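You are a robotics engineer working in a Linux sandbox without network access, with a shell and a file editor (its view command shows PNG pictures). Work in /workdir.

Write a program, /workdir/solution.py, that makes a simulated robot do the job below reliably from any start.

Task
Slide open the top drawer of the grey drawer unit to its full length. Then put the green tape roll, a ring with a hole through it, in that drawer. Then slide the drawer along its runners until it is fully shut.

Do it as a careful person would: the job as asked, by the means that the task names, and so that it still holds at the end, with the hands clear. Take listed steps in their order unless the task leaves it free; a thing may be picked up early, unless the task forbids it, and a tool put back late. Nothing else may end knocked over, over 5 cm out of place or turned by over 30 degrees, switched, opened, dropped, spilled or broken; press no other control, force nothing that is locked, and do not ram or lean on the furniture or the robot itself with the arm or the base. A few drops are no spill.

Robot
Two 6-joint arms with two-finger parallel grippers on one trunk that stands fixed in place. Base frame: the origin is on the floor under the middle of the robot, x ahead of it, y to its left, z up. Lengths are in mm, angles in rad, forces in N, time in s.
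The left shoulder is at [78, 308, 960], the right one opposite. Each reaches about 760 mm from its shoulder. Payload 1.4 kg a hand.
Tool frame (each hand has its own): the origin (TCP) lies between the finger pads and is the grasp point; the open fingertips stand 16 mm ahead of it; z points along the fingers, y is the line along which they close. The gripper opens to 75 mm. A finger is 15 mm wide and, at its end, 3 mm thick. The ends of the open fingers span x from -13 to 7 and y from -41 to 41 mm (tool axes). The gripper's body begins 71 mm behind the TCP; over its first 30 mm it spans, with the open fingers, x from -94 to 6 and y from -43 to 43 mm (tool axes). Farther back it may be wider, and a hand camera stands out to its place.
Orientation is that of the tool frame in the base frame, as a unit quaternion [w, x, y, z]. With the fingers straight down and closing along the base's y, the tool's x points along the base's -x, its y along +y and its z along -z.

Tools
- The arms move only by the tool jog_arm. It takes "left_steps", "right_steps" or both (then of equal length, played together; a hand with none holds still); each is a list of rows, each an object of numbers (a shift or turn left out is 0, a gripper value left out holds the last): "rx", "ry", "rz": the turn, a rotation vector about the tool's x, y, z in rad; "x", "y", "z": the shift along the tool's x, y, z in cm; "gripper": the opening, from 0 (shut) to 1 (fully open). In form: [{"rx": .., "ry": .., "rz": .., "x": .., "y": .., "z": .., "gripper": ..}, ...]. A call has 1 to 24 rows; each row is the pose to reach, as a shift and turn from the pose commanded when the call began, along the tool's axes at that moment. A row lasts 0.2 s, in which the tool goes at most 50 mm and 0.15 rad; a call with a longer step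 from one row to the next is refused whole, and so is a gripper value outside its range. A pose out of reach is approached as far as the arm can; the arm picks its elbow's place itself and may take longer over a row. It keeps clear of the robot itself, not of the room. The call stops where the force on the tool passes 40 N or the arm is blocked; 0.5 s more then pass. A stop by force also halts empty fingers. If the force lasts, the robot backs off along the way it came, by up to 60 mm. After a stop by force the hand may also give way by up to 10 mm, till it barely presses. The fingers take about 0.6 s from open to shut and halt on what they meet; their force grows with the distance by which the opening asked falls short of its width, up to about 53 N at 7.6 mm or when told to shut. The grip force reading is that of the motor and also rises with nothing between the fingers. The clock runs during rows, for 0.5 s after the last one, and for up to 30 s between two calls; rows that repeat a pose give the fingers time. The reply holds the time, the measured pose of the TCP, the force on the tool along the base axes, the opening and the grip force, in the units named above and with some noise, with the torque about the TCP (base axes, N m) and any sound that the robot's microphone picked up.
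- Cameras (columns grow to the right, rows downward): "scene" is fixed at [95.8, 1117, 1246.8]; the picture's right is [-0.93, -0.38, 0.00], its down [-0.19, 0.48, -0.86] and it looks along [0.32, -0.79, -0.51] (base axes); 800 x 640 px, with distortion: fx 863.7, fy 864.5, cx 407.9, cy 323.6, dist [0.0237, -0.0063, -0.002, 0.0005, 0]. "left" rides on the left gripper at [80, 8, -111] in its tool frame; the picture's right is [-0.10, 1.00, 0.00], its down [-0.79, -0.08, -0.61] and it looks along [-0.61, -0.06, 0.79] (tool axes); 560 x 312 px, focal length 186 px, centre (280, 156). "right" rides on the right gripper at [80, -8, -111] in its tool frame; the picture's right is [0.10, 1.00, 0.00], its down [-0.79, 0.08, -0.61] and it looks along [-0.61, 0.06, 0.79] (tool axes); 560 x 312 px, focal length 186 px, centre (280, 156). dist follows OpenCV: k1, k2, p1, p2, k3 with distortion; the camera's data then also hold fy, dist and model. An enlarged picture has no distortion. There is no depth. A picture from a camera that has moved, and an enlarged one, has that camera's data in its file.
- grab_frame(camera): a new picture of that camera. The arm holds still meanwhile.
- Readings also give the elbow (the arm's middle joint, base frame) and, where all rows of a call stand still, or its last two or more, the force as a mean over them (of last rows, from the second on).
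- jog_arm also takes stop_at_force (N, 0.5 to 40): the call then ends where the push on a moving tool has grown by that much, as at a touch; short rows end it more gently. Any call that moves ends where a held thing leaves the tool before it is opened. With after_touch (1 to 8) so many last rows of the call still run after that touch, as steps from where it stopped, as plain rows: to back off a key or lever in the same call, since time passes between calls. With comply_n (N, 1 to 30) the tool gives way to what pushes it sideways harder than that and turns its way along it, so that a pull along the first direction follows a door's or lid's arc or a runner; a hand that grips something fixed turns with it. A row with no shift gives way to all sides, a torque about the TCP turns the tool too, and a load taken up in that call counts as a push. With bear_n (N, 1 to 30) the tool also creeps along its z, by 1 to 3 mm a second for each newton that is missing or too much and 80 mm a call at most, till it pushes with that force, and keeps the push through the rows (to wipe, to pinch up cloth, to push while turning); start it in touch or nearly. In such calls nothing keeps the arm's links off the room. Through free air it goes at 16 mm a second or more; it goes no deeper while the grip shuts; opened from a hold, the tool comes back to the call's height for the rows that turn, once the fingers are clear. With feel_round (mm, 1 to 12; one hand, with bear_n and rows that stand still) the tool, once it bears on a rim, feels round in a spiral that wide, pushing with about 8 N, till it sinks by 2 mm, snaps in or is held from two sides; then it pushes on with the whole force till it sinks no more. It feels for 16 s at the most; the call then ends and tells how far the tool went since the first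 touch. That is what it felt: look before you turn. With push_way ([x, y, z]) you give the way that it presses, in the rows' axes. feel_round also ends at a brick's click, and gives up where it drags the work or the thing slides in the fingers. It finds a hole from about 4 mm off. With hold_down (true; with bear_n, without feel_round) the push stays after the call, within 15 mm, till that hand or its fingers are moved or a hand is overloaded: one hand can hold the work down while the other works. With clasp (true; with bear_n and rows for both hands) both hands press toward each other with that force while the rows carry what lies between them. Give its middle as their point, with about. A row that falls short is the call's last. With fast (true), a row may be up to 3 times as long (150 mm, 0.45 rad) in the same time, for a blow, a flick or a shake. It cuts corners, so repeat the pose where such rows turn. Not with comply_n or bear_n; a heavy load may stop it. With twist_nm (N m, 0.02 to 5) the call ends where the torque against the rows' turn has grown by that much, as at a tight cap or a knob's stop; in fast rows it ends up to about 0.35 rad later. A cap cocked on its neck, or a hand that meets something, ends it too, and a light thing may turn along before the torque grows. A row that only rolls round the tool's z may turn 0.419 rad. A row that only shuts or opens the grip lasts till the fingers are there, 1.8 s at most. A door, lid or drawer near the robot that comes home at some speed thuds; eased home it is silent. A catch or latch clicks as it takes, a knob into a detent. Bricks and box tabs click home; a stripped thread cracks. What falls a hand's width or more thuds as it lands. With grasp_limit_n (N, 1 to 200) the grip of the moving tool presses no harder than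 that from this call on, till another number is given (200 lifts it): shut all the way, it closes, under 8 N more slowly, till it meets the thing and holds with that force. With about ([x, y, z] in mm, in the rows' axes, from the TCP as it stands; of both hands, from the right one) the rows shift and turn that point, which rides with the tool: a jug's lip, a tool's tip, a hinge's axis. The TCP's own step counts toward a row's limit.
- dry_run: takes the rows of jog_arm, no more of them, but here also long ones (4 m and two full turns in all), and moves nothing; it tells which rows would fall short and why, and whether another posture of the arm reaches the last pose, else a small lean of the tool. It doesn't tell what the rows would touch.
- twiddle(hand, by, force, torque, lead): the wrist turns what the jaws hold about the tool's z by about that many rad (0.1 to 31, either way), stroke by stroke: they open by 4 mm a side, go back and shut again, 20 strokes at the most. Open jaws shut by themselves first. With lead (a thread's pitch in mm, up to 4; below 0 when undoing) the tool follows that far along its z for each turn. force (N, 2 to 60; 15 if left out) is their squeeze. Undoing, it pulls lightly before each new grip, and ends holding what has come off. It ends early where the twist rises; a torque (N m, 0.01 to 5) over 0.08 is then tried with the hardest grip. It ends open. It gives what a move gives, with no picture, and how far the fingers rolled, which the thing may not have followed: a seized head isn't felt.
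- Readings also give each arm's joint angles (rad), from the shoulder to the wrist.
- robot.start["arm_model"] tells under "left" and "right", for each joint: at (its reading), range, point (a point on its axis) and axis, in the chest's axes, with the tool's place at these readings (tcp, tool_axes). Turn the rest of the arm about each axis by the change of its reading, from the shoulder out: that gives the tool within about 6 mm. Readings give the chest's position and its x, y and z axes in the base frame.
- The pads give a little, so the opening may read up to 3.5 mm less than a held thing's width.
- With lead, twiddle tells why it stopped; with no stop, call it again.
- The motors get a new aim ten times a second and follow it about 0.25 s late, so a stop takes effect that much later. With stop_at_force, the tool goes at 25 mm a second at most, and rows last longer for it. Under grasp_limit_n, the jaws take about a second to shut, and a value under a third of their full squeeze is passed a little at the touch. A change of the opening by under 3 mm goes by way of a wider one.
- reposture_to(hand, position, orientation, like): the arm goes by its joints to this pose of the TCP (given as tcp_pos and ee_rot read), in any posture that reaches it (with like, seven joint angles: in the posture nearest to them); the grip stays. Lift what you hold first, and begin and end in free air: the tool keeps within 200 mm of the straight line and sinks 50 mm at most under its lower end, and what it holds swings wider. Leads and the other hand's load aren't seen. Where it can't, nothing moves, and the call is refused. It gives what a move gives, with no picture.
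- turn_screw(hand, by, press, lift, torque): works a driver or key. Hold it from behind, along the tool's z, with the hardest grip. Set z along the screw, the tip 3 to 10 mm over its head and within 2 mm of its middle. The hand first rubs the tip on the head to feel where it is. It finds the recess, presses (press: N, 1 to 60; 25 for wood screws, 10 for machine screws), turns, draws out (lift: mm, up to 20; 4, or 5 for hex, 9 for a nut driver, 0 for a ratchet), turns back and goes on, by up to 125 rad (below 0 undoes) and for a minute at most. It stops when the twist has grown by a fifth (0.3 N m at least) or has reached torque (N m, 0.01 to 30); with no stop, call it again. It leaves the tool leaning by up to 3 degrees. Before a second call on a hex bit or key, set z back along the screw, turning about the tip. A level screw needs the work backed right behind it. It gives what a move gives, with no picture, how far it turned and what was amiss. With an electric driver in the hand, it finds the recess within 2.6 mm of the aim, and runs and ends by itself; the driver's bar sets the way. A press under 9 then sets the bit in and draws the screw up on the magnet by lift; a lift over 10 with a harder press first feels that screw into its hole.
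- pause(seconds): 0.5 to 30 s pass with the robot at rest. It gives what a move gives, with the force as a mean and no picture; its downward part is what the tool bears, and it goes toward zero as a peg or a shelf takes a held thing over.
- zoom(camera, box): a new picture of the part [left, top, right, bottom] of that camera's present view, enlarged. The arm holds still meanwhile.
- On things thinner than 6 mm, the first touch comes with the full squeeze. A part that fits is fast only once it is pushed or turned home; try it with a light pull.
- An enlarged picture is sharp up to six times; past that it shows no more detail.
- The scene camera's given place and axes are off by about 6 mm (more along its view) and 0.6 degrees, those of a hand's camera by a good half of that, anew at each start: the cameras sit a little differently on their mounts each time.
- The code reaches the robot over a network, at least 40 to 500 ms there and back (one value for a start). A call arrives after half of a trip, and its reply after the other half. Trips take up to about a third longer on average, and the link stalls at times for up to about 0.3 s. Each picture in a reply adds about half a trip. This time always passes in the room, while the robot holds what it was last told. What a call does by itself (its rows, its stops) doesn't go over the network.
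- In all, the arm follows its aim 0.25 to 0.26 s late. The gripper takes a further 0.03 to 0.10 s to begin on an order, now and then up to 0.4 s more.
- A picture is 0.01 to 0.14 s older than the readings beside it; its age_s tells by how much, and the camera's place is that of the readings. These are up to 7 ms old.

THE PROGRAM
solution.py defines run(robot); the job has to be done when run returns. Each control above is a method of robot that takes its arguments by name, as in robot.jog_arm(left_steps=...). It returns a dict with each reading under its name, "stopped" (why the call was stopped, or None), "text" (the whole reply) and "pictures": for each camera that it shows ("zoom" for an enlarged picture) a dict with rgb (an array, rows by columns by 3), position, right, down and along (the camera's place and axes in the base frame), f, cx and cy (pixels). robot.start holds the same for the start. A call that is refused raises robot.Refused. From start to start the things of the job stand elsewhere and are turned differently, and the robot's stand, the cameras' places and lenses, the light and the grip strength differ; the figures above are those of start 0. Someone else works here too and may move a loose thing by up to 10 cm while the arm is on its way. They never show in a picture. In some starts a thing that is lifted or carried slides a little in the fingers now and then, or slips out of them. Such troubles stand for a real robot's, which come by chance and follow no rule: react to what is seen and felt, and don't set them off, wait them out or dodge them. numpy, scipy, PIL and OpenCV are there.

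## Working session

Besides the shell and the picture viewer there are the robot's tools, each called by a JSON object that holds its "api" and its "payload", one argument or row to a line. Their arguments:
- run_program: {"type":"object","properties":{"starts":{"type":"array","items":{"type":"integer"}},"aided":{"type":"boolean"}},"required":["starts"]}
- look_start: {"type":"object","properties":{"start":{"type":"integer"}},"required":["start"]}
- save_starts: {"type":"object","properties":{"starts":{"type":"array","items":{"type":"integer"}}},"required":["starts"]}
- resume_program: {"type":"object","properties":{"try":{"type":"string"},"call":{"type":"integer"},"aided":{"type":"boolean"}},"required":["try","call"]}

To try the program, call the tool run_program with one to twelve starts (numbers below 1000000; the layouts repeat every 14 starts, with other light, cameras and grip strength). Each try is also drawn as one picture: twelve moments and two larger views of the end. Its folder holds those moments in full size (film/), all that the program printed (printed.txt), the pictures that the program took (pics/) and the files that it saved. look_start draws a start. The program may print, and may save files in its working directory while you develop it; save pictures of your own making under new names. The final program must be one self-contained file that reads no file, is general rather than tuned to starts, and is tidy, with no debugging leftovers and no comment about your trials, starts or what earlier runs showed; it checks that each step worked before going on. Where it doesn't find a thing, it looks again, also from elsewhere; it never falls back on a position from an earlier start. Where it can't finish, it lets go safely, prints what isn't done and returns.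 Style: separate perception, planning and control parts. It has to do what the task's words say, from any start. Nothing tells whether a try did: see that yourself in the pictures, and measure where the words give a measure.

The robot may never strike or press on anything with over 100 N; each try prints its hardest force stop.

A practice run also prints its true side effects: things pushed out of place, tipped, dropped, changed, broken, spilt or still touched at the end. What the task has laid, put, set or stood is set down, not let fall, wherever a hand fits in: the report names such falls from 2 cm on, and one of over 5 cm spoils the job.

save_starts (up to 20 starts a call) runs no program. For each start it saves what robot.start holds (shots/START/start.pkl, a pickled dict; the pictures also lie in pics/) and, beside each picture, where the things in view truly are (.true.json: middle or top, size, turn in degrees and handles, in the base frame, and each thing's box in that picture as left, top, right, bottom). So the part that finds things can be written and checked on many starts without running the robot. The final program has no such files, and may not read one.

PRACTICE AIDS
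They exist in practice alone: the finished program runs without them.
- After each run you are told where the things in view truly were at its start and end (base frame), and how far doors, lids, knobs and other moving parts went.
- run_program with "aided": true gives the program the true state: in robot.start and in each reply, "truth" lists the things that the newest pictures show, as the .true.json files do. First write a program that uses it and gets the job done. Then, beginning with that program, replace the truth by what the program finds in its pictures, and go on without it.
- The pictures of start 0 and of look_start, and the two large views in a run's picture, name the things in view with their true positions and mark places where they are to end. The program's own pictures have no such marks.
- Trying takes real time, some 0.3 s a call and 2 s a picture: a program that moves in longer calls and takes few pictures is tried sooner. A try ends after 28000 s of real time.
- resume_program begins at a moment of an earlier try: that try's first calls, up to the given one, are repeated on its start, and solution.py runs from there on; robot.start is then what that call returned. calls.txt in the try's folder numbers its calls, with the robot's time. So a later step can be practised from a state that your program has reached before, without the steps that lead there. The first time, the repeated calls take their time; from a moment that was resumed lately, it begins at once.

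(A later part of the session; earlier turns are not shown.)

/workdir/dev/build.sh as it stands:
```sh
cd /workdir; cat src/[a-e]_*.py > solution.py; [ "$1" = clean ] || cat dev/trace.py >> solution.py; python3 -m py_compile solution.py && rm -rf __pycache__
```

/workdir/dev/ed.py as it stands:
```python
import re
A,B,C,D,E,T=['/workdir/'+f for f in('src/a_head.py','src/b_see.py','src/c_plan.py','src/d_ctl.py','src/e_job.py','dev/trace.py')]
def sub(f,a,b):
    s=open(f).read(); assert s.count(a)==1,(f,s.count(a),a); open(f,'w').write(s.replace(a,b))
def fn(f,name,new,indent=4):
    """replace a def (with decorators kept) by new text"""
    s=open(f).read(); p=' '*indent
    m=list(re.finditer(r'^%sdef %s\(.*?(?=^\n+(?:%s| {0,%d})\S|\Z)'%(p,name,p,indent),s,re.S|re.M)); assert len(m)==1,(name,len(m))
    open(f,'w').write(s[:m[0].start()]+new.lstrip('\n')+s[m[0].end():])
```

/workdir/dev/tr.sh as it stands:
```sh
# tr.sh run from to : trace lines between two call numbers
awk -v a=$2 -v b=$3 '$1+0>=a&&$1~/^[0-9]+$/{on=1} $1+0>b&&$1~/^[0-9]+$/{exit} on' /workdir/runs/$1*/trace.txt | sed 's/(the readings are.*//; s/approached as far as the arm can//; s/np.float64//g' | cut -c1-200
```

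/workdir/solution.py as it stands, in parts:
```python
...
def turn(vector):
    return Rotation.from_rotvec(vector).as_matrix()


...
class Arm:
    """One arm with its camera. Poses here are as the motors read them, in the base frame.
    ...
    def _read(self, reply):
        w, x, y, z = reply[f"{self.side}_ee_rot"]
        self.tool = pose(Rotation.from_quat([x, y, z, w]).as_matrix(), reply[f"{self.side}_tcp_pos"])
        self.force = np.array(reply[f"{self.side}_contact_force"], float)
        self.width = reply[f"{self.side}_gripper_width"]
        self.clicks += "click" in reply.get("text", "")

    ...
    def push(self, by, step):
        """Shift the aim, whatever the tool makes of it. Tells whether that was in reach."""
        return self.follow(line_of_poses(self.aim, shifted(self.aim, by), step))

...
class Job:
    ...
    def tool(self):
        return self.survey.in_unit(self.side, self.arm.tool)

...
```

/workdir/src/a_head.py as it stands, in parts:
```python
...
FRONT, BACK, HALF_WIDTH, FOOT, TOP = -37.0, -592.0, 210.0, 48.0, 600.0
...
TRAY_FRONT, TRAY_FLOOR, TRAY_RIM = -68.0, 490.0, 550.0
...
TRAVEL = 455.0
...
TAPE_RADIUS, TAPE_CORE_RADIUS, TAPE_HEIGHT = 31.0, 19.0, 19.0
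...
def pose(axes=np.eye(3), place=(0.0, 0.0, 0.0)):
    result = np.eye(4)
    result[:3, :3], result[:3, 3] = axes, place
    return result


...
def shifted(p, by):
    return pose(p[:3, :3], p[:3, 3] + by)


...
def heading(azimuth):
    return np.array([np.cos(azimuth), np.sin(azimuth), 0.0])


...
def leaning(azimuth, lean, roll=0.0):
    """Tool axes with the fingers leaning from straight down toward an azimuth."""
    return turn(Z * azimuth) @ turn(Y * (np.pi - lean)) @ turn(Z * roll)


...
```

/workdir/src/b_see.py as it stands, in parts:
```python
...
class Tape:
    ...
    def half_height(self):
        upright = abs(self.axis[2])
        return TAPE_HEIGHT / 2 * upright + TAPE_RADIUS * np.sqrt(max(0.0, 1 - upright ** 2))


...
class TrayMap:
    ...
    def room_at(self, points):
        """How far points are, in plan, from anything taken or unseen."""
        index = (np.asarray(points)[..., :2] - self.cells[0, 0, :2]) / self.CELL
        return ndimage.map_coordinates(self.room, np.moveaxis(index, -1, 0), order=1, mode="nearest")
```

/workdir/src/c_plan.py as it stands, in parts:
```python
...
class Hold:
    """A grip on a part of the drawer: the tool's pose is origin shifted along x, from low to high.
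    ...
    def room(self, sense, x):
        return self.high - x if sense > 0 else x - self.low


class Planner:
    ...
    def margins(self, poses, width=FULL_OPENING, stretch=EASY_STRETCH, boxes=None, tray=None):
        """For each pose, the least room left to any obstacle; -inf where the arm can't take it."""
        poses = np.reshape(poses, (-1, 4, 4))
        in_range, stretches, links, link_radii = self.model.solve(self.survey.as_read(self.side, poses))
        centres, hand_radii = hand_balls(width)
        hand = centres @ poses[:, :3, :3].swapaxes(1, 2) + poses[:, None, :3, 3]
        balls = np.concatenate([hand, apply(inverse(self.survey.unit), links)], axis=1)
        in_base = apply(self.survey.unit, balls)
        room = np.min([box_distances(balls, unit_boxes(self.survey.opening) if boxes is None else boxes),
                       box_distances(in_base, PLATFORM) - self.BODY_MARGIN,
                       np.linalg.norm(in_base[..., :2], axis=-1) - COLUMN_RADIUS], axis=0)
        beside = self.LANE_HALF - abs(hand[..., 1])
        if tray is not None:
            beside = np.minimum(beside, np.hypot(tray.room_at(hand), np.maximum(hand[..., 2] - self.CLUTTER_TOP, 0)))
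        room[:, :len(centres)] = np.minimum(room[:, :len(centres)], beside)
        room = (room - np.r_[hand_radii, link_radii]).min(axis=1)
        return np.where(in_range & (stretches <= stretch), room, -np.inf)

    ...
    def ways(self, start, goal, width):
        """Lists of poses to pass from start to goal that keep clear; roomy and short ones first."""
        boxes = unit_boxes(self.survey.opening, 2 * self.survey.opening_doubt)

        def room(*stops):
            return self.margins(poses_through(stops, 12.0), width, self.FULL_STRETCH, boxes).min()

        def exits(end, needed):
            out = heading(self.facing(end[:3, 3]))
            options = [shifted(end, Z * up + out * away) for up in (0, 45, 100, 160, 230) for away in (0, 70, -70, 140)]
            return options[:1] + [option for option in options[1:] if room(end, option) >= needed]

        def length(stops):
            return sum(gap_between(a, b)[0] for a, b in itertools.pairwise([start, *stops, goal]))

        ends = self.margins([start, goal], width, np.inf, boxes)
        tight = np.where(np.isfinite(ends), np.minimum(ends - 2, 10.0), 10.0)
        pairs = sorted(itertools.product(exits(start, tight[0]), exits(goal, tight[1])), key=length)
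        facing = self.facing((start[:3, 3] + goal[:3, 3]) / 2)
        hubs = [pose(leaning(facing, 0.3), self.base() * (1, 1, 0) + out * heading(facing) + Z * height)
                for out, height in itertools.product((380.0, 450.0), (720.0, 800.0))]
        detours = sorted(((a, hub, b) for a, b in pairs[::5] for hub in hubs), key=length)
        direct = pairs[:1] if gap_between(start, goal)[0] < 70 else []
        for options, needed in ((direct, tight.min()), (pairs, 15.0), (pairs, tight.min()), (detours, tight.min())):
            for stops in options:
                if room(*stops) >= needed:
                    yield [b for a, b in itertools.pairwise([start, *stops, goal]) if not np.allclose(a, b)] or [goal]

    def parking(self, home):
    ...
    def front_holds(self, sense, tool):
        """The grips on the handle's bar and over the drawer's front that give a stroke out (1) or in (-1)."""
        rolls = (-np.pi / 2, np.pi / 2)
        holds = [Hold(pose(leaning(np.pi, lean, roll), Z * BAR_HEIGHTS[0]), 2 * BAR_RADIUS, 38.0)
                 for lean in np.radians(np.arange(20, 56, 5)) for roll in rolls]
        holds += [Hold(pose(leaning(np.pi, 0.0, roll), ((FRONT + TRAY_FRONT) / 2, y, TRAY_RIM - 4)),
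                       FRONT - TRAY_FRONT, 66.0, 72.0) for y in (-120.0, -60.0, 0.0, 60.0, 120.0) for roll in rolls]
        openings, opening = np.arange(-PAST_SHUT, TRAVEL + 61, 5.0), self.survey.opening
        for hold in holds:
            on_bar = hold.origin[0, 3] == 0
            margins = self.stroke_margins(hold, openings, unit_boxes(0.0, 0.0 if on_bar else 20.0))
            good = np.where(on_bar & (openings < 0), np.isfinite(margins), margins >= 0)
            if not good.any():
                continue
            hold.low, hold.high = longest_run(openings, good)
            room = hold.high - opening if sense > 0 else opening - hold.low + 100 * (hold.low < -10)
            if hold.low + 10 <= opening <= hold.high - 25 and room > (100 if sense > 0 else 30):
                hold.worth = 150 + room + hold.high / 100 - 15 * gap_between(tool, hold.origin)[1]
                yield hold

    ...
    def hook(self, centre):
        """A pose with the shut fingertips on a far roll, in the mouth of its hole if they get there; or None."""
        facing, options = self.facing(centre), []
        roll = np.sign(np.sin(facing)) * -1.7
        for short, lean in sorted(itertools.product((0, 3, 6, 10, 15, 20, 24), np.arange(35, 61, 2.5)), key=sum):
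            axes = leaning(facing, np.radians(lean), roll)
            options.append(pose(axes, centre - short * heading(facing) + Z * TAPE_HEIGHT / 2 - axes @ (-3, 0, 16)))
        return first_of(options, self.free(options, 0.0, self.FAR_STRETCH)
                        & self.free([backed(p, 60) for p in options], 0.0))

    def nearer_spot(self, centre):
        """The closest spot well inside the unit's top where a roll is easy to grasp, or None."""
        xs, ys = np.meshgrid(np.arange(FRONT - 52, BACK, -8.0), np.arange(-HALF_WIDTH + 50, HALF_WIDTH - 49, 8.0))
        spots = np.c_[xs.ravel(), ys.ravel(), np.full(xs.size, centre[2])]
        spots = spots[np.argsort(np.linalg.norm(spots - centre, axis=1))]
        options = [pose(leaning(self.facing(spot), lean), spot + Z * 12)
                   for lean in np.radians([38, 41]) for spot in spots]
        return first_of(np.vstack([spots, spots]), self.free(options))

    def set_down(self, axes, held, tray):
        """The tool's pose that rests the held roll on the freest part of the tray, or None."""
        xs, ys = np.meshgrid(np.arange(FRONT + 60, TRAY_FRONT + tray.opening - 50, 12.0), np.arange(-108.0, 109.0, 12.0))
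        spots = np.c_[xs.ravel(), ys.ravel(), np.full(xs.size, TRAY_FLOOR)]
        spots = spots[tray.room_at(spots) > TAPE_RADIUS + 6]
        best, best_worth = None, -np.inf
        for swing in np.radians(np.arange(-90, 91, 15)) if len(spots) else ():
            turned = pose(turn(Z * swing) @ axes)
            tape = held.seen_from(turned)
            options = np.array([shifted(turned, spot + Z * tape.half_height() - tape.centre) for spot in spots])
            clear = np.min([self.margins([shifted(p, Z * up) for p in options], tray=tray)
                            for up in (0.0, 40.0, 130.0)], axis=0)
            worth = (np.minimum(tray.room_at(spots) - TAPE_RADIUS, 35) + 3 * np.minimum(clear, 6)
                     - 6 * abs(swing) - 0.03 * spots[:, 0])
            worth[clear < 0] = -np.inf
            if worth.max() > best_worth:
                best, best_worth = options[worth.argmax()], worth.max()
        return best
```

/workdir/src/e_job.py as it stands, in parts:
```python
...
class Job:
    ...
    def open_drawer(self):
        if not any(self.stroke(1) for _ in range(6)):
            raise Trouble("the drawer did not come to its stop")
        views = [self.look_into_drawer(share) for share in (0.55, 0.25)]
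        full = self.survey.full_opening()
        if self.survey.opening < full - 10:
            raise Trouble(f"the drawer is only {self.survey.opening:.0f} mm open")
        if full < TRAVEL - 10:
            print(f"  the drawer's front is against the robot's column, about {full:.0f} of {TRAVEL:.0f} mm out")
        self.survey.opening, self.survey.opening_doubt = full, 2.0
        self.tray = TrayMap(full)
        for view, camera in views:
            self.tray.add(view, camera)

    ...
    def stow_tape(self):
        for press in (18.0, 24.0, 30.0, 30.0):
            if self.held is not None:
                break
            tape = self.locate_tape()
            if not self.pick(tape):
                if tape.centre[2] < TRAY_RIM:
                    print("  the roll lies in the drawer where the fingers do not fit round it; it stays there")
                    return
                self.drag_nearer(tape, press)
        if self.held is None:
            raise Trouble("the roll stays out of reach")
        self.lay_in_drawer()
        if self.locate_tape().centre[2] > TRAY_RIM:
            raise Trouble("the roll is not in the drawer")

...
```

```bash
cd /workdir/dev; python3 - <<'E'
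from ed import *
sub(C,"""            beside = np.minimum(beside, np.hypot(tray.room_at(hand), np.maximum(hand[..., 2] - self.CLUTTER_TOP, 0)))
""","""            above = np.maximum(hand[..., 2] - self.CLUTTER_TOP, 0)
            beside = np.minimum(beside, np.hypot(tray.room_at(hand), above))
""")
sub(C,"""            options = [shifted(end, Z * up + out * away) for up in (0, 45, 100, 160, 230) for away in (0, 70, -70, 140)]
""","""            options = [shifted(end, Z * up + out * away)
                       for up in (0, 45, 100, 160, 230) for away in (0, 70, -70, 140)]
""")
sub(C,"""        for options, needed in ((direct, tight.min()), (pairs, 15.0), (pairs, tight.min()), (detours, tight.min())):
            for stops in options:
                if room(*stops) >= needed:
                    yield [b for a, b in itertools.pairwise([start, *stops, goal]) if not np.allclose(a, b)] or [goal]
""","""        least = tight.min()
        for options, needed in ((direct, least), (pairs, 15.0), (pairs, least), (detours, least)):
            for stops in options:
                if room(*stops) >= needed:
                    legs = itertools.pairwise([start, *stops, goal])
                    yield [b for a, b in legs if not np.allclose(a, b)] or [goal]
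""")
sub(C,"""        holds += [Hold(pose(leaning(np.pi, 0.0, roll), ((FRONT + TRAY_FRONT) / 2, y, TRAY_RIM - 4)),
                       FRONT - TRAY_FRONT, 66.0, 72.0) for y in (-120.0, -60.0, 0.0, 60.0, 120.0) for roll in rolls]
""","""        holds += [Hold(pose(leaning(np.pi, 0.0, roll), ((FRONT + TRAY_FRONT) / 2, y, TRAY_RIM - 4)),
                       FRONT - TRAY_FRONT, 66.0, 72.0)
                  for y in (-120.0, -60.0, 0.0, 60.0, 120.0) for roll in rolls]
""")
sub(C,"""        for short, lean in sorted(itertools.product((0, 3, 6, 10, 15, 20, 24), np.arange(35, 61, 2.5)), key=sum):
            axes = leaning(facing, np.radians(lean), roll)
            options.append(pose(axes, centre - short * heading(facing) + Z * TAPE_HEIGHT / 2 - axes @ (-3, 0, 16)))
""","""        shortfalls, leans = (0, 3, 6, 10, 15, 20, 24), np.arange(35, 61, 2.5)
        for short, lean in sorted(itertools.product(shortfalls, leans), key=sum):
            axes = leaning(facing, np.radians(lean), roll)
            tips = centre - short * heading(facing) + Z * TAPE_HEIGHT / 2
            options.append(pose(axes, tips - axes @ (-3, 0, 16)))
""")
sub(C,'''"""A pose with the shut fingertips on a far roll, in the mouth of its hole if they get there; or None."""''','''"""A pose with the shut fingertips on a far roll, in its hole's mouth if they get there; or None."""''')
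sub(C,"""        xs, ys = np.meshgrid(np.arange(FRONT - 52, BACK, -8.0), np.arange(-HALF_WIDTH + 50, HALF_WIDTH - 49, 8.0))
""","""        xs, ys = np.meshgrid(np.arange(FRONT - 52, BACK, -8.0),
                             np.arange(-HALF_WIDTH + 50, HALF_WIDTH - 49, 8.0))
""")
sub(C,"""        xs, ys = np.meshgrid(np.arange(FRONT + 60, TRAY_FRONT + tray.opening - 50, 12.0), np.arange(-108.0, 109.0, 12.0))
""","""        xs, ys = np.meshgrid(np.arange(FRONT + 60, TRAY_FRONT + tray.opening - 50, 12.0),
                             np.arange(-108.0, 109.0, 12.0))
""")
sub(C,"""            options = np.array([shifted(turned, spot + Z * tape.half_height() - tape.centre) for spot in spots])
""","""            options = [shifted(turned, spot + Z * tape.half_height() - tape.centre) for spot in spots]
""")
sub(E,"""            print(f"  the drawer's front is against the robot's column, about {full:.0f} of {TRAVEL:.0f} mm out")
""","""            print(f"  the robot's column stops the drawer about {full:.0f} of {TRAVEL:.0f} mm out")
""")
sub(E,"the roll lies in the drawer where the fingers do not fit round it; it stays there","the roll lies in the drawer where it can't be grasped, so it stays there")
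E
cd ..; sh dev/build.sh; awk 'length>110{print FILENAME":"FNR": "length}' src/*.py
```

```text
(no output)
```

{"api": "run_program", "payload": {
  "starts": [45,34,49,58,65,68],
  "aided": true
}}

```text
start 45: the program ran to its end; ended at 201 s after 134 calls; force stops 0; side effects: none; picture: runs/019_start45/film.png
truly, at the start (base frame, mm): top drawer unit drawer middle [611.0, 470.0, 503.0], slid to 0.0 (shut 0.0, open 455.0); insulating tape middle [463.0, 450.0, 609.0], turned -106.0 degrees; pliers middle [123.0, 650.0, 758.0], turned 15.0 degrees; parts scale middle [-42.0, 502.0, 759.0], turned -45.0 degrees; pencil middle [286.0, 817.0, 754.0], turned -37.0 degrees; pen pot middle [375.0, 856.0, 799.0], turned -45.0 degrees
truly, at the end (base frame, mm): top drawer unit drawer middle [611.0, 470.0, 503.0], slid to 0.3 (shut 0.0, open 455.0); insulating tape middle [720.0, 509.0, 500.0], turned -106.0 degrees; pliers middle [123.0, 650.0, 758.0], turned 15.0 degrees; parts scale middle [-42.0, 502.0, 759.0], turned -45.0 degrees; pencil middle [286.0, 817.0, 754.0], turned -37.0 degrees; pen pot middle [375.0, 856.0, 799.0], turned -45.0 degrees
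truly, parts that move: top drawer unit drawer slides from 0 (shut) to 455 (open) mm: 0 at the start, 0 to 434.5 on the way, 0.3 at the end; middle drawer unit drawer slides from 0 (shut) to 455 (open) mm: 0 at the start, 0 to 0 on the way, 0 at the end
Done: find the drawer unit
  the robot's column stops the drawer about 439 of 455 mm out
Done: open the top drawer fully
Done: put the green tape roll in the drawer
Done: shut the drawer

start 34: the program ran to its end; ended at 197 s after 122 calls; force stops 0; side effects: none; picture: runs/019_start34/film.png
truly, at the start (base frame, mm): top drawer unit drawer middle [611.0, 470.0, 503.0], slid to 0.0 (shut 0.0, open 455.0); insulating tape middle [670.0, 414.0, 609.0], turned 161.0 degrees; pliers middle [123.0, 650.0, 758.0], turned 15.0 degrees; parts scale middle [-42.0, 502.0, 759.0], turned -45.0 degrees
truly, at the end (base frame, mm): top drawer unit drawer middle [611.0, 470.0, 503.0], slid to 0.1 (shut 0.0, open 455.0); insulating tape middle [690.0, 597.0, 500.0], turned 162.0 degrees; pliers middle [123.0, 650.0, 758.0], turned 15.0 degrees; parts scale middle [-42.0, 502.0, 759.0], turned -45.0 degrees
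truly, parts that move: top drawer unit drawer slides from 0 (shut) to 455 (open) mm: 0 at the start, 0 to 434.5 on the way, 0.1 at the end; middle drawer unit drawer slides from 0 (shut) to 455 (open) mm: 0 at the start, 0 to 0 on the way, 0 at the end
Done: find the drawer unit
  the robot's column stops the drawer about 428 of 455 mm out
Done: open the top drawer fully
Done: put the green tape roll in the drawer
Done: shut the drawer

start 49: the program ran to its end; ended at 254 s after 149 calls; force stops 0; side effects: none; picture: runs/019_start49/film.png
truly, at the start (base frame, mm): top drawer unit drawer middle [765.0, -50.0, 503.0], slid to 0.0 (shut 0.0, open 455.0); insulating tape middle [707.0, -76.0, 609.0], turned -124.0 degrees; parts scale middle [325.0, 435.0, 759.0], turned -90.0 degrees; pliers middle [547.0, 423.0, 758.0], turned -30.0 degrees
truly, at the end (base frame, mm): top drawer unit drawer middle [765.0, -50.0, 503.0], slid to 0.0 (shut 0.0, open 455.0); insulating tape middle [897.0, -86.0, 500.0], turned -138.0 degrees; parts scale middle [325.0, 435.0, 759.0], turned -90.0 degrees; pliers middle [547.0, 423.0, 758.0], turned -30.0 degrees
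truly, parts that move: top drawer unit drawer slides from 0 (shut) to 455 (open) mm: 0 at the start, 0 to 433 on the way, 0 at the end; middle drawer unit drawer slides from 0 (shut) to 455 (open) mm: 0 at the start, 0 to 0 on the way, 0 at the end
Done: find the drawer unit
  the robot's column stops the drawer about 432 of 455 mm out
Done: open the top drawer fully
Done: put the green tape roll in the drawer
Done: shut the drawer

start 58: the program ran to its end; ended at 234 s after 162 calls; force stops 2, the hardest at 56 N; side effects: none; picture: runs/019_start58/film.png
truly, at the start (base frame, mm): top drawer unit drawer middle [611.0, 400.0, 503.0], slid to 0.0 (shut 0.0, open 455.0); insulating tape middle [639.0, 550.0, 609.0], turned -12.0 degrees; pliers middle [123.0, 580.0, 758.0], turned 15.0 degrees; test key middle [232.0, 720.0, 769.0], slid to -0.0 (shut 0.0, open 2.0); parts scale middle [-43.0, 431.0, 759.0], turned -45.0 degrees; pencil middle [286.0, 746.0, 754.0], turned -37.0 degrees; cell tester middle [197.0, 728.0, 759.0], turned -45.0 degrees; tester contact middle [166.0, 736.0, 763.0], slid to -0.0 (shut 0.0, open 3.0); pen pot middle [374.0, 785.0, 799.0], turned -45.0 degrees
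truly, at the end (base frame, mm): top drawer unit drawer middle [611.0, 400.0, 503.0], slid to 0.0 (shut 0.0, open 455.0); insulating tape middle [765.0, 442.0, 500.0], turned -15.0 degrees; pliers middle [123.0, 580.0, 758.0], turned 15.0 degrees; test key middle [232.0, 720.0, 769.0], slid to -0.0 (shut 0.0, open 2.0); parts scale middle [-43.0, 431.0, 759.0], turned -45.0 degrees; pencil middle [286.0, 746.0, 754.0], turned -37.0 degrees; cell tester middle [197.0, 728.0, 759.0], turned -45.0 degrees; tester contact middle [166.0, 736.0, 763.0], slid to -0.0 (shut 0.0, open 3.0); pen pot middle [374.0, 785.0, 799.0], turned -45.0 degrees
truly, parts that move: top drawer unit drawer slides from 0 (shut) to 455 (open) mm: 0 at the start, 0 to 414.5 on the way, 0 at the end; test key slides from 0 (shut) to 2 (open) mm: -0 at the start, -0 to -0 on the way, -0 at the end; tester contact slides from 0 (shut) to 3 (open) mm: -0 at the start, -0 to -0 on the way, -0 at the end; middle drawer unit drawer slides from 0 (shut) to 455 (open) mm: 0 at the start, 0 to 0 on the way, 0 at the end
Done: find the drawer unit
  the robot's column stops the drawer about 408 of 455 mm out
Done: open the top drawer fully
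Done: put the green tape roll in the drawer
  the left arm stopped in row 6 (left hand): the force on the tool passed its limit at 55 N (the readings are from after the stop); the commanded pose is now the measured one
  the left arm stopped in row 6 (left hand): the force on the tool passed its limit at 56 N (the readings are from after the stop); the commanded pose is now the measured one
Done: shut the drawer

start 65: the program ran to its end; ended at 294 s after 154 calls; force stops 0; side effects: none; picture: runs/019_start65/film.png
truly, at the start (base frame, mm): top drawer unit drawer middle [815.0, -100.0, 503.0], slid to 0.0 (shut 0.0, open 455.0); insulating tape middle [702.0, -43.0, 609.0], turned -52.0 degrees; parts scale tare button middle [289.0, 330.0, 769.0], slid to -0.0 (shut 0.0, open 2.0); parts scale middle [375.0, 385.0, 759.0], turned -90.0 degrees; pliers middle [597.0, 373.0, 758.0], turned -30.0 degrees
truly, at the end (base frame, mm): top drawer unit drawer middle [814.0, -100.0, 503.0], slid to 0.3 (shut 0.0, open 455.0); insulating tape middle [1006.0, -151.0, 500.0], turned -66.0 degrees; parts scale tare button middle [289.0, 330.0, 769.0], slid to -0.0 (shut 0.0, open 2.0); parts scale middle [375.0, 385.0, 759.0], turned -90.0 degrees; pliers middle [597.0, 373.0, 758.0], turned -30.0 degrees
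truly, parts that move: top drawer unit drawer slides from 0 (shut) to 455 (open) mm: 0 at the start, 0 to 455 on the way, 0.3 at the end; parts scale tare button slides from 0 (shut) to 2 (open) mm: -0 at the start, -0 to -0 on the way, -0 at the end; middle drawer unit drawer slides from 0 (shut) to 455 (open) mm: 0 at the start, 0 to 0 on the way, 0 at the end
Done: find the drawer unit
Done: open the top drawer fully
Done: put the green tape roll in the drawer
Done: shut the drawer

start 68: the program ran to its end; ended at 247 s after 149 calls; force stops 0; side effects: none; picture: runs/019_start68/film.png
truly, at the start (base frame, mm): top drawer unit drawer middle [815.0, -100.0, 503.0], slid to 0.0 (shut 0.0, open 455.0); insulating tape middle [708.0, -76.0, 609.0], turned 62.0 degrees; parts scale tare button middle [289.0, 330.0, 769.0], slid to -0.0 (shut 0.0, open 2.0); parts scale middle [375.0, 385.0, 759.0], turned -90.0 degrees; pliers middle [597.0, 373.0, 758.0], turned -30.0 degrees
truly, at the end (base frame, mm): top drawer unit drawer middle [814.0, -100.0, 503.0], slid to 0.9 (shut 0.0, open 455.0); parts scale tare button middle [289.0, 330.0, 769.0], slid to -0.0 (shut 0.0, open 2.0); parts scale middle [375.0, 385.0, 759.0], turned -90.0 degrees; pliers middle [597.0, 373.0, 758.0], turned -30.0 degrees
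truly, parts that move: top drawer unit drawer slides from 0 (shut) to 455 (open) mm: 0 at the start, 0 to 455 on the way, 0.9 at the end; parts scale tare button slides from 0 (shut) to 2 (open) mm: -0 at the start, -0 to -0 on the way, -0 at the end; middle drawer unit drawer slides from 0 (shut) to 455 (open) mm: 0 at the start, 0 to 0 on the way, 0 at the end
Done: find the drawer unit
Done: open the top drawer fully
  the roll lies farther off than it seemed
Done: put the green tape roll in the drawer
Done: shut the drawer
```

```bash
cd /workdir; grep -n "stopped" runs/019_start58/trace.txt | cut -c1-60; sh dev/tr.sh 019_start58 84 135 | cut -c1-190
```

```text
115:97 t152 l 12 [212.1 -171.3 537.3] lag [-110.5 -1.5 -2.4]
116:!! slide the left arm stopped in row 6 (left hand): the 
119:!! stroke the left arm stopped in row 6 (left hand): the
131:107 t164 l 11 [206. -174.2 537.1] lag [-103.4 0.7 -2.5] 
132:!! slide the left arm stopped in row 6 (left hand): the 
135:!! stroke the left arm stopped in row 6 (left hand): the
84 t133 l 3 [35.3 70.1 527.8] lag [-0.6 0.6 -3.4] [0.1 0. 0.1] F [1 -2 5] w 60.5 
>> lower_onto 490.0
85 t134 l 4 [34.1 72.1 512.7] lag [0.7 -1.4 -5.3] [0.1 0.1 0.3] F [1 -2 4] w 60.5 
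86 t136 l 1 [33.4 72. 512.9] lag [1.3 -1.3 -5.5] [0.2 0.2 0.2] F [0 0 0] w 75.0 
87 t138 l 8 [60.4 56.5 563.2] lag [-1.2 3.6 5.3] [0.1 -0.8 -0.2] F [-2 4 -6] w 75.0 
>> locate_tape
88 TAPE (([23.2, 79.6, 494. ]), [0.01, -0.01, 1.0]) true (([34.6, 78.5, 500. ]), 0) (([82.7, -60.1, 500. ]), 0)
>> stroke -1
>> choose_hold -1
 HOLD left 100.0 215.0 [0. -172. 536.] [0.2, -0.0, -0.98] [0.98, -0.0, 0.2] 215.0
>> take_hold
90 t143 l 16 [201.1 -167.1 591.5] lag [1.2 -3.3 -0.3] [-0.6 0.1 -0.1] F [0 2 -1] w 51.9 
91 t144 l 1 [204.3 -171.9 590.1] lag [1. -3.4 -0.5] [-0.6 0.1 -0.1] F [0 2 3] w 51.9 
92 FIT score 65 share 0.61 open 408.3 true 414.5 chg [-1.2 1.4 0.2] [-3.5 8.6 7.3 0. ] yaw -135.4 mount [2.1 2.7 -1.3]
93 t146 l 3 [210. -175.4 566.9] lag [-0. 0. -2.] [0.2 0.2 0.2] F [-2 1 3] w 51.9 
94 t147 l 1 [207.4 -171.1 564.6] lag [1.6 -0.9 -1.1] [-0.2 0.4 -0. ] F [2 1 3] w 51.9 
95 t149 l 4 [215.4 -174.6 536.8] lag [1.2 1.7 -1.9] [0.1 0.3 -0.3] F [-1 0 3] w 51.9 
96 t150 l 1 [215.3 -171.8 536.4] lag [1.3 -1.1 -1.5] [-0.2 0.4 0.8] F [-1 0 3] w 12.4 
>> slide -1 115.0
97 t152 l 12 [212.1 -171.3 537.3] lag [-110.5 -1.5 -2.4] [-0.7 -6.3 1.8] F [3 2 1] w 12.5 stopped in row 6 (left hand): the force on the tool passed its limit at 55 N 
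!! slide the left arm stopped in row 6 (left hand): the force on the tool passed its limit at 55 N 
98 t153 l 1 [211.9 -171.5 537.2] lag [0.2 0.2 0.1] [0.1 0.1 0.1] F [2 1 1] w 51.3 
99 t154 l 4 [194.2 -171.8 587.2] lag [1.2 -0.3 2.5] [0. 0.1 0.3] F [1 0 -3] w 51.3 
!! stroke the left arm stopped in row 6 (left hand): the force on the tool passed its limit at 55 N 
>> stroke -1
>> choose_hold -1
 HOLD left 100.0 210.0 [0. -172. 536.] [0.2, -0.0, -0.98] [0.98, -0.0, 0.2] 210.0
>> take_hold
101 t157 l 2 [199.6 -174.4 590.4] lag [0.6 2.1 2. ] [-0.1 -0.3 -0.1] F [-1 0 -4] w 51.3 
102 FIT score 50 share 0.57 open 406.7 true 414.5 chg [-0.2 -0.6 -0.8] [1.7 -3. 1.3 1.5] yaw -135.2 mount [2.1 2.7 -1.3]
103 t158 l 3 [201.7 -168.4 569. ] lag [3. -1.5 -1.6] [-0.2 0.2 -0.2] F [-1 0 5] w 51.3 
104 t159 l 1 [204.5 -172. 565.2] lag [2.5 -1.5 -1.4] [-0.2 0.2 -0.2] F [-1 0 2] w 51.3 
105 t161 l 4 [209.2 -172.9 536.3] lag [3.3 -0.6 -1.7] [-0. 0.2 -0.2] F [-1 -1 3] w 51.3 
106 t162 l 1 [209.1 -174.4 535.7] lag [3.4 0.8 -1.1] [0.4 0.5 0.2] F [-3 0 4] w 12.0 
>> slide -1 110.0
107 t164 l 11 [206. -174.2 537.1] lag [-103.4 0.7 -2.5] [-0.2 -6.2 1.2] F [2 1 2] w 12.4 stopped in row 6 (left hand): the force on the tool passed its limit at 56 N 
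!! slide the left arm stopped in row 6 (left hand): the force on the tool passed its limit at 56 N 
108 t164 l 1 [205.6 -174.6 537.1] lag [0.4 0.4 0. ] [-0. 0. 0.3] F [1 1 0] w 52.5 
109 t166 l 4 [188.5 -174.2 587. ] lag [0.7 -0.3 2.5] [0. 0.1 0.3] F [1 1 -6] w 52.5 
!! stroke the left arm stopped in row 6 (left hand): the force on the tool passed its limit at 56 N 
>> stroke -1
>> choose_hold -1
 HOLD left 100.0 210.0 [0. -172. 536.] [0.2, -0.0, -0.98] [0.98, -0.0, 0.2] 210.0
>> take_hold
111 t168 l 2 [199. -174.4 590.1] lag [0.8 2.2 2.3] [0.1 -0.1 -0.3] F [0 0 -5] w 52.5 
112 FIT score 51 share 0.58 open 402.0 true 414.3 chg [-0.3 -0.1 -0.3] [1. 0.7 2.1 -1.6] yaw -135.1 mount [2.1 2.7 -1.3]
113 t170 l 3 [201.2 -169. 568.6] lag [3.7 -0.8 -0.9] [0. 0.2 -0.1] F [-1 -1 2] w 52.5 
114 t171 l 1 [203.6 -171.3 564.7] lag [4.2 -1.5 -0.3] [-0. 0.3 -0. ] F [0 1 4] w 52.5 
115 t172 l 4 [210.3 -172.8 536.9] lag [3.9 -0.7 -1.2] [-0. 0.3 -0. ] F [-1 1 2] w 52.5 
116 t173 l 1 [210.3 -173.5 536.6] lag [3.9 0. -0.9] [0.3 0.4 0.1] F [-1 2 2] w 12.7 
>> slide -1 110.0
117 t176 l 12 [114.5 -173.7 536.3] lag [-10.4 0.2 -0.6] [0.4 -1.3 0.4] F [5 5 0] w 12.6 
118 t177 l 2 [101.7 -172.8 535.9] lag [-11.8 -0.7 -0.2] [0.3 -1.7 0.4] F [7 6 0] w 12.6 
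119 t178 l 2 [103.2 -173. 536.1] lag [-1.9 -0.8 0.2] [-0. -1.1 0.6] F [-3 3 -4] w 12.7 
120 t180 l 1 [104.5 -173. 536.5] lag [-3.2 -0.8 -0.2] [0.1 -1.3 0.6] F [-1 0 0] w 52.2 
121 t181 l 4 [91.1 -173.5 587.6] lag [-0.7 -0.2 2.6] [0. 0.2 0.1] F [-1 1 -4] w 52.2 
>> stroke -1
>> choose_hold -1
 HOLD left 90.0 375.0 [-52.5 60. 546. ] [-0.0, 0.0, -1.0] [0.0, -1.0, -0.0] None
>> take_hold
123 t187 l 19 [238.7 62. 623.7] lag [1.7 -2.9 -4.3] [0.3 0.6 0.4] F [-1 -4 3] w 66.5 
124 FIT score 86 share 0.68 open 305.2 true 309.6 chg [2.2 -0.2 0.5] [-4.3 7.4 -21.3 11.8] yaw -135.0 mount [2.1 2.7 -1.3]
126 t189 l 1 [251. 51.5 607.2] lag [3.4 5.6 6.5] [0.4 -1. -0.3] F [-1 4 -5] w 66.5 
127 t190 l 1 [252.3 59. 616.9] lag [3.8 6.6 7.7] [0.4 -1.1 -0.2] F [0 -1 -2] w 66.5 
128 FIT score 93 share 0.73 open 307.4 true 309.6 chg [0.1 -0.1 0.1] [0.1 0.3 -0.6 2.2] yaw -135.2 mount [2.1 2.7 -1.3]
129 t191 l 2 [255.4 68. 603.6] lag [3.3 -1.4 -2.9] [0.2 0.3 -0.1] F [-2 -6 6] w 66.5 
130 t192 l 2 [256.3 64.2 594.2] lag [1.9 -5.6 -4.1] [0.2 0.7 -0.3] F [0 1 2] w 66.5 
131 t193 l 1 [255.7 59.8 592. ] lag [1.2 -5. -2.9] [0.4 0.4 -0.1] F [0 0 2] w 66.5 
132 t195 l 6 [254.9 55.7 545.5] lag [1.2 -0.8 -2.4] [0.3 -0. -0.1] F [-1 -4 5] w 66.5 
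133 t196 l 1 [255. 61.5 546. ] lag [1.1 -2.3 -2.3] [0.2 0.5 -0.1] F [0 -4 4] w 66.5 
134 t197 l 1 [255.2 62.5 545.5] lag [0.9 -3.2 -1.8] [0.4 0.4 -0.1] F [-1 -3 3] w 30.1 
>> slide -1 217.4
135 t202 l 22 [47.4 60.6 543.7] lag [-8.7 -1.4 -0. ] [-0. -0.5 0.5] F [7 -4 4] w 30.1 
```

```bash
cd /workdir; sh dev/tr.sh 019_start58 34 62 | cut -c1-170; ls runs/019_start58 runs/019_start58/film; sed -n '95,99p' runs/019_start58/calls.txt | cut -c1-250
```

```text
34 t63 l 1 [309.2 58.2 616.7] lag [3.6 8.1 6.6] [0.6 -0.9 0.3] F [-1 0 -2] w 65.8 
>> stroke 1
>> choose_hold 1
 HOLD left 100.0 210.0 [0. -172. 536.] [0.2, -0.0, -0.98] [0.98, -0.0, 0.2] 105.0
>> take_hold
36 t70 l 22 [94.5 -166.4 592.6] lag [1. -2.4 -1.9] [-0.1 0.3 0.1] F [0 1 2] w 51.8 
37 t70 l 1 [94.4 -171.9 590. ] lag [0.8 -2.5 -2. ] [-0.1 0.2 0.1] F [-1 0 2] w 51.8 
38 FIT score 76 share 0.74 open 364.8 true 359.8 chg [-0.7 1.2 -0.4] [6.9 -3.8 0.5 0. ] yaw -134.7 mount [2.2 2.9 -1.6]
39 t73 l 3 [99.6 -173.7 565. ] lag [0.2 -0.7 -1.5] [0.1 0.3 -0.1] F [0 0 0] w 51.8 
40 t74 l 4 [104. -173.2 535.9] lag [1.2 0.5 -1.4] [0.2 0.3 -0.2] F [0 -1 4] w 51.8 
41 t75 l 1 [102.2 -171.6 535.5] lag [3. -1.1 -1. ] [-0. 0.5 0.2] F [0 0 4] w 11.7 
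>> slide 1 105.0
42 t77 l 5 [109.5 -171.6 535.6] lag [7.7 -1.1 -1.1] [0.1 0.8 0.3] F [-4 -1 2] w 11.7 
43 t78 l 5 [119.2 -171.6 535.4] lag [9.9 -1.1 -0.9] [0.2 1.3 0.5] F [-6 -2 1] w 11.7 
44 t80 l 5 [130.8 -171.9 535.5] lag [10.4 -0.8 -1. ] [0.3 1.5 0.3] F [-6 -2 4] w 11.7 
45 t82 l 5 [142.4 -171.9 535.5] lag [10.7 -0.8 -1. ] [0.4 1.5 0.2] F [-6 -2 5] w 11.7 
46 t83 l 5 [155. -171.7 535.6] lag [10.2 -1. -1.1] [0.4 1.5 0.2] F [-6 -1 5] w 11.7 
47 t85 l 5 [159.1 -171.8 535.2] lag [18.1 -0.9 -0.7] [0.4 2.9 0.3] F [-10 -5 9] w 11.8 
48 t86 l 5 [160.6 -172.5 534.7] lag [27. -0.3 -0.2] [0.6 5. 0.2] F [-14 -9 12] w 11.7 
49 t88 l 4 [161.9 -172.6 534.1] lag [34.1 -0.1 0.4] [1. 7.2 0.2] F [-17 -10 18] w 11.8 
50 t89 l 3 [162.7 -172.9 533.6] lag [39.6 0.1 0.9] [1.4 8.7 0.1] F [-19 -12 22] w 12.3 
51 t91 l 7 [158.3 -173. 534.3] lag [5.5 0.5 -1.3] [0.6 2. 0.6] F [2 0 7] w 12.2 
52 t92 l 1 [160.7 -170.6 534.7] lag [3.1 -1.9 -1.7] [0. 0.7 -0. ] F [1 0 2] w 51.9 
53 t93 l 4 [155.3 -173.4 584.7] lag [-2.4 0.9 2.2] [0.3 -0. 0. ] F [1 1 -4] w 51.9 
>> look_into_drawer 0.55
55 t98 l 22 [198.6 -51. 720.5] lag [-0.9 0. 1.6] [-0.3 -0.3 0.3] F [-1 5 -4] w 0.2 
56 FIT score 158 share 0.73 open 419.7 true 414.5 chg [1.3 -2.3 -0. ] [-5.3 1.1 0.5 -5.6] yaw -135.3 mount [2.2 2.9 -1.6]
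>> look_into_drawer 0.25
58 t102 l 4 [88.9 -49.5 726.4] lag [-0.9 -1.6 -3.2] [-0.3 0.7 0.3] F [2 -6 2] w 0.2 
59 FIT score 169 share 0.81 open 420.3 true 414.5 chg [-0.2 0. -0.2] [1.5 0.3 1.2 0.6] yaw -135.2 mount [2.2 2.9 -1.6]
>> locate_tape
60 TAPE None true (([-367., -87., 609.]), 0) (([82.7, -60.1, 500. ]), 0)
61 TAPE (([-362. , -75.3, 598.6]), [0.16, 0.01, 0.99]) true (([-367., -87., 609.]), 0)
>> pick
 grasp left [-355.3 -78.1 620.5] lean 43 az 158
runs/019_start58:
calls.txt
film
film.png
pics
printed.txt
rec.pkl
solution.py
trace.txt

runs/019_start58/film:
00_0s.png
01_23s.png
02_34s.png
03_51s.png
04_70s.png
05_89s.png
06_104s.png
07_128s.png
08_152s.png
09_180s.png
10_202s.png
11_234s.png
95 148.6 s jog_arm
96 149.9 s jog_arm
97 151.6 s jog_arm
98 152.8 s jog_arm
99 154.1 s jog_arm
```

View /workdir/runs/019_start58/film.png

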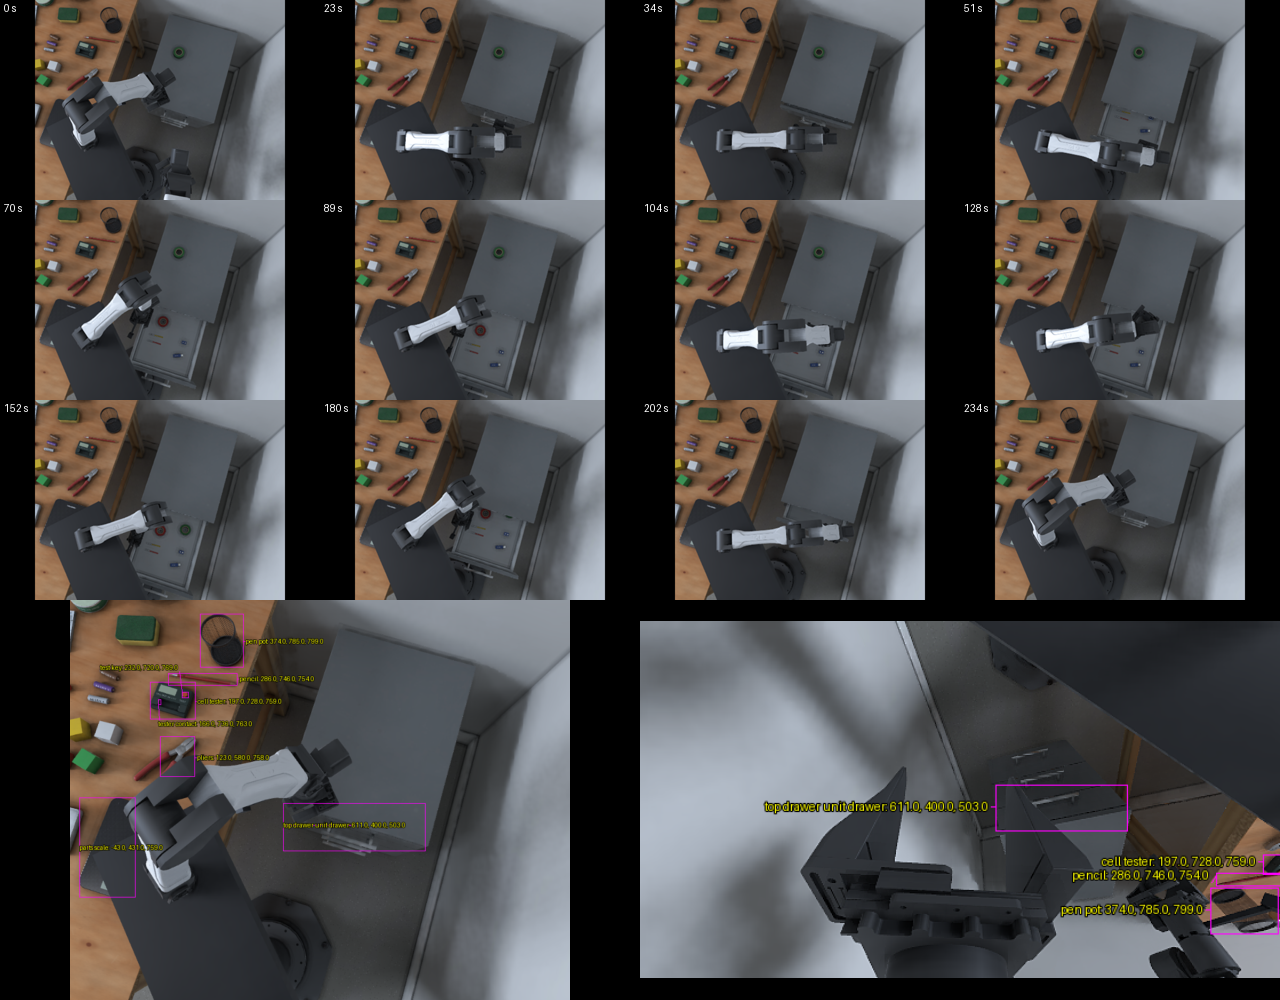

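```bash
cd /workdir; cat src/[a-d]_*.py > solution.py; cat >> solution.py <<'E'

def run(robot):
    np.set_printoptions(precision=1,suppress=True,linewidth=170)
    U=turn(Z*np.radians(-135))
    a=Arm.__new__(Arm); a.robot=robot; a.side='left'; a.clicks=0; a.usual_lag=np.zeros(3); a._read(robot.start); a.aim=a.tool; p0=a.tool[:3,3]
    for i in range(12):
        try: a.push(-U[:,0]*5,2.5)
        except Trouble as e: print(e); break
        print(i,'moved',U.T@(a.tool[:3,3]-p0),'lag',U.T@a.lag,'F',U.T@a.force,a.width)
        if np.linalg.norm(a.tool[:3,3]-p0)>20: break
E
```

```text
(no output)
```

{"api": "resume_program", "payload": {
  "try": "019_start58",
  "call": 96,
  "aided": true
}}

```text
start 58: the program ran to its end; ended at 156 s after 6 calls; force stops 0; side effects: drawer unit drawer3 is still touched; picture: runs/020_start58/film.png
truly, at the start (base frame, mm): top drawer unit drawer middle [611.0, 400.0, 503.0], slid to 0.0 (shut 0.0, open 455.0); insulating tape middle [639.0, 550.0, 609.0], turned -12.0 degrees; pliers middle [123.0, 580.0, 758.0], turned 15.0 degrees; test key middle [232.0, 720.0, 769.0], slid to -0.0 (shut 0.0, open 2.0); parts scale middle [-43.0, 431.0, 759.0], turned -45.0 degrees; pencil middle [286.0, 746.0, 754.0], turned -37.0 degrees; cell tester middle [197.0, 728.0, 759.0], turned -45.0 degrees; tester contact middle [166.0, 736.0, 763.0], slid to -0.0 (shut 0.0, open 3.0); pen pot middle [374.0, 785.0, 799.0], turned -45.0 degrees
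truly, at the end (base frame, mm): top drawer unit drawer middle [332.0, 120.0, 503.0], slid to 395.1 (shut 0.0, open 455.0); insulating tape middle [484.0, 163.0, 500.0], turned -15.0 degrees; top drawer unit drawer inside top [375.0, 163.0, 490.0], turned -45.0 degrees; mini screwdriver middle [251.0, 147.0, 494.0], turned -45.0 degrees; mini screwdriver middle [279.0, 175.0, 494.0], turned -42.0 degrees; insulating tape middle [354.0, 227.0, 500.0], turned -45.0 degrees; usb stick middle [339.0, 14.0, 495.0], turned -25.0 degrees; block battery middle [403.0, 64.0, 515.0], turned -45.0 degrees; parts scale middle [-43.0, 431.0, 759.0], turned -45.0 degrees; pliers middle [123.0, 580.0, 758.0], turned 15.0 degrees
truly, parts that move: top drawer unit drawer slides from 0 (shut) to 455 (open) mm: 0 at the start, 0 to 414.5 on the way, 395.1 at the end; test key slides from 0 (shut) to 2 (open) mm: -0 at the start, -0 to -0 on the way, -0 at the end; tester contact slides from 0 (shut) to 3 (open) mm: -0 at the start, -0 to -0 on the way, -0 at the end; middle drawer unit drawer slides from 0 (shut) to 455 (open) mm: 0 at the start, 0 to 0 on the way, 0 at the end
0 moved [-1.2  0.2  0.1] lag [-3.8 -0.2 -0.1] F [6.4 3.  2.6] 12.4
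1 moved [-5.   0.1 -0.1] lag [-5.  -0.1  0.1] F [5.2 4.3 1.1] 12.4
2 moved [-9.6  0.1 -0.1] lag [-5.4 -0.1  0.1] F [5.7 3.1 0.2] 12.4
3 moved [-13.6   0.1   0.1] lag [-6.4 -0.1 -0.1] F [5.6 5.2 0.1] 12.3
4 moved [-16.  -0.   0.] lag [-9.  0.  0.] F [ 5.9  3.2 -0.2] 12.3
5 moved [-21.4   0.4   0. ] lag [-8.6 -0.4  0. ] F [5.4 3.9 0.1] 12.3
```

```bash
cd /workdir; cat src/[a-d]_*.py > solution.py; cat >> solution.py <<'E'

def run(robot):
    np.set_printoptions(precision=1,suppress=True,linewidth=170)
    U=turn(Z*np.radians(-135))
    a=Arm.__new__(Arm); a.robot=robot; a.side='left'; a.clicks=0; a.usual_lag=np.zeros(3); a._read(robot.start); a.aim=a.tool; p0=a.tool[:3,3]
    print(robot.start['left_joint angles'])
    for d in (30,20,20,20):
        try: a.push(-U[:,0]*d,10.01)
        except Trouble as e: print(e); break
        print(d,'moved',U.T@(a.tool[:3,3]-p0),'lag',U.T@a.lag,'F',U.T@a.force,a.width)
E
```

```text
(no output)
```

{"api": "resume_program", "payload": {
  "try": "019_start58",
  "call": 96,
  "aided": true
}}

```text
start 58: the program ran to its end; ended at 154 s after 4 calls; force stops 0; side effects: drawer unit drawer3 is still touched; picture: runs/021_start58/film.png
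truly, at the start (base frame, mm): top drawer unit drawer middle [611.0, 400.0, 503.0], slid to 0.0 (shut 0.0, open 455.0); insulating tape middle [639.0, 550.0, 609.0], turned -12.0 degrees; pliers middle [123.0, 580.0, 758.0], turned 15.0 degrees; test key middle [232.0, 720.0, 769.0], slid to -0.0 (shut 0.0, open 2.0); parts scale middle [-43.0, 431.0, 759.0], turned -45.0 degrees; pencil middle [286.0, 746.0, 754.0], turned -37.0 degrees; cell tester middle [197.0, 728.0, 759.0], turned -45.0 degrees; tester contact middle [166.0, 736.0, 763.0], slid to -0.0 (shut 0.0, open 3.0); pen pot middle [374.0, 785.0, 799.0], turned -45.0 degrees
truly, at the end (base frame, mm): top drawer unit drawer middle [371.0, 159.0, 503.0], slid to 340.2 (shut 0.0, open 455.0); insulating tape middle [523.0, 201.0, 500.0], turned -15.0 degrees; top drawer unit drawer inside top [413.0, 202.0, 490.0], turned -45.0 degrees; mini screwdriver middle [289.0, 186.0, 494.0], turned -45.0 degrees; mini screwdriver middle [317.0, 214.0, 494.0], turned -42.0 degrees; insulating tape middle [393.0, 266.0, 500.0], turned -45.0 degrees; usb stick middle [378.0, 53.0, 495.0], turned -25.0 degrees; block battery middle [442.0, 103.0, 515.0], turned -45.0 degrees; parts scale middle [-43.0, 431.0, 759.0], turned -45.0 degrees; pliers middle [123.0, 580.0, 758.0], turned 15.0 degrees; middle drawer unit drawer middle [608.0, 397.0, 348.0], slid to 0.0 (shut 0.0, open 455.0)
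truly, parts that move: top drawer unit drawer slides from 0 (shut) to 455 (open) mm: 0 at the start, 0 to 414.4 on the way, 340.2 at the end; test key slides from 0 (shut) to 2 (open) mm: -0 at the start, -0 to -0 on the way, -0 at the end; tester contact slides from 0 (shut) to 3 (open) mm: -0 at the start, -0 to -0 on the way, -0 at the end; middle drawer unit drawer slides from 0 (shut) to 455 (open) mm: 0 at the start, 0 to 0 on the way, 0 at the end
[0.232, 1.536, 0.0, 2.318, -0.6, 1.339, 1.038]
30 moved [-24.1   0.4   0. ] lag [-5.9 -0.4  0. ] F [4.9 4.1 1.5] 12.4
20 moved [-41.9   0.4  -0.2] lag [-8.1 -0.4  0.2] F [5.7 5.8 0.7] 12.4
20 moved [-60.2   0.4  -0.4] lag [-9.8 -0.4  0.4] F [ 4.9  5.1 -0.4] 12.3
20 moved [-77.4   0.4  -0.2] lag [-12.6  -0.4   0.2] F [5.2 4.8 0.3] 12.3
```

```bash
cd /workdir; sed -i 's/for d in (30,20,20,20):/for d in (115,):/; s/10.01)/10.0)/' solution.py; tail -9 solution.py
```

```text
def run(robot):
    np.set_printoptions(precision=1,suppress=True,linewidth=170)
    U=turn(Z*np.radians(-135))
    a=Arm.__new__(Arm); a.robot=robot; a.side='left'; a.clicks=0; a.usual_lag=np.zeros(3); a._read(robot.start); a.aim=a.tool; p0=a.tool[:3,3]
    print(robot.start['left_joint angles'])
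    for d in (115,):
        try: a.push(-U[:,0]*d,10.0)
        except Trouble as e: print(e); break
        print(d,'moved',U.T@(a.tool[:3,3]-p0),'lag',U.T@a.lag,'F',U.T@a.force,a.width)
```

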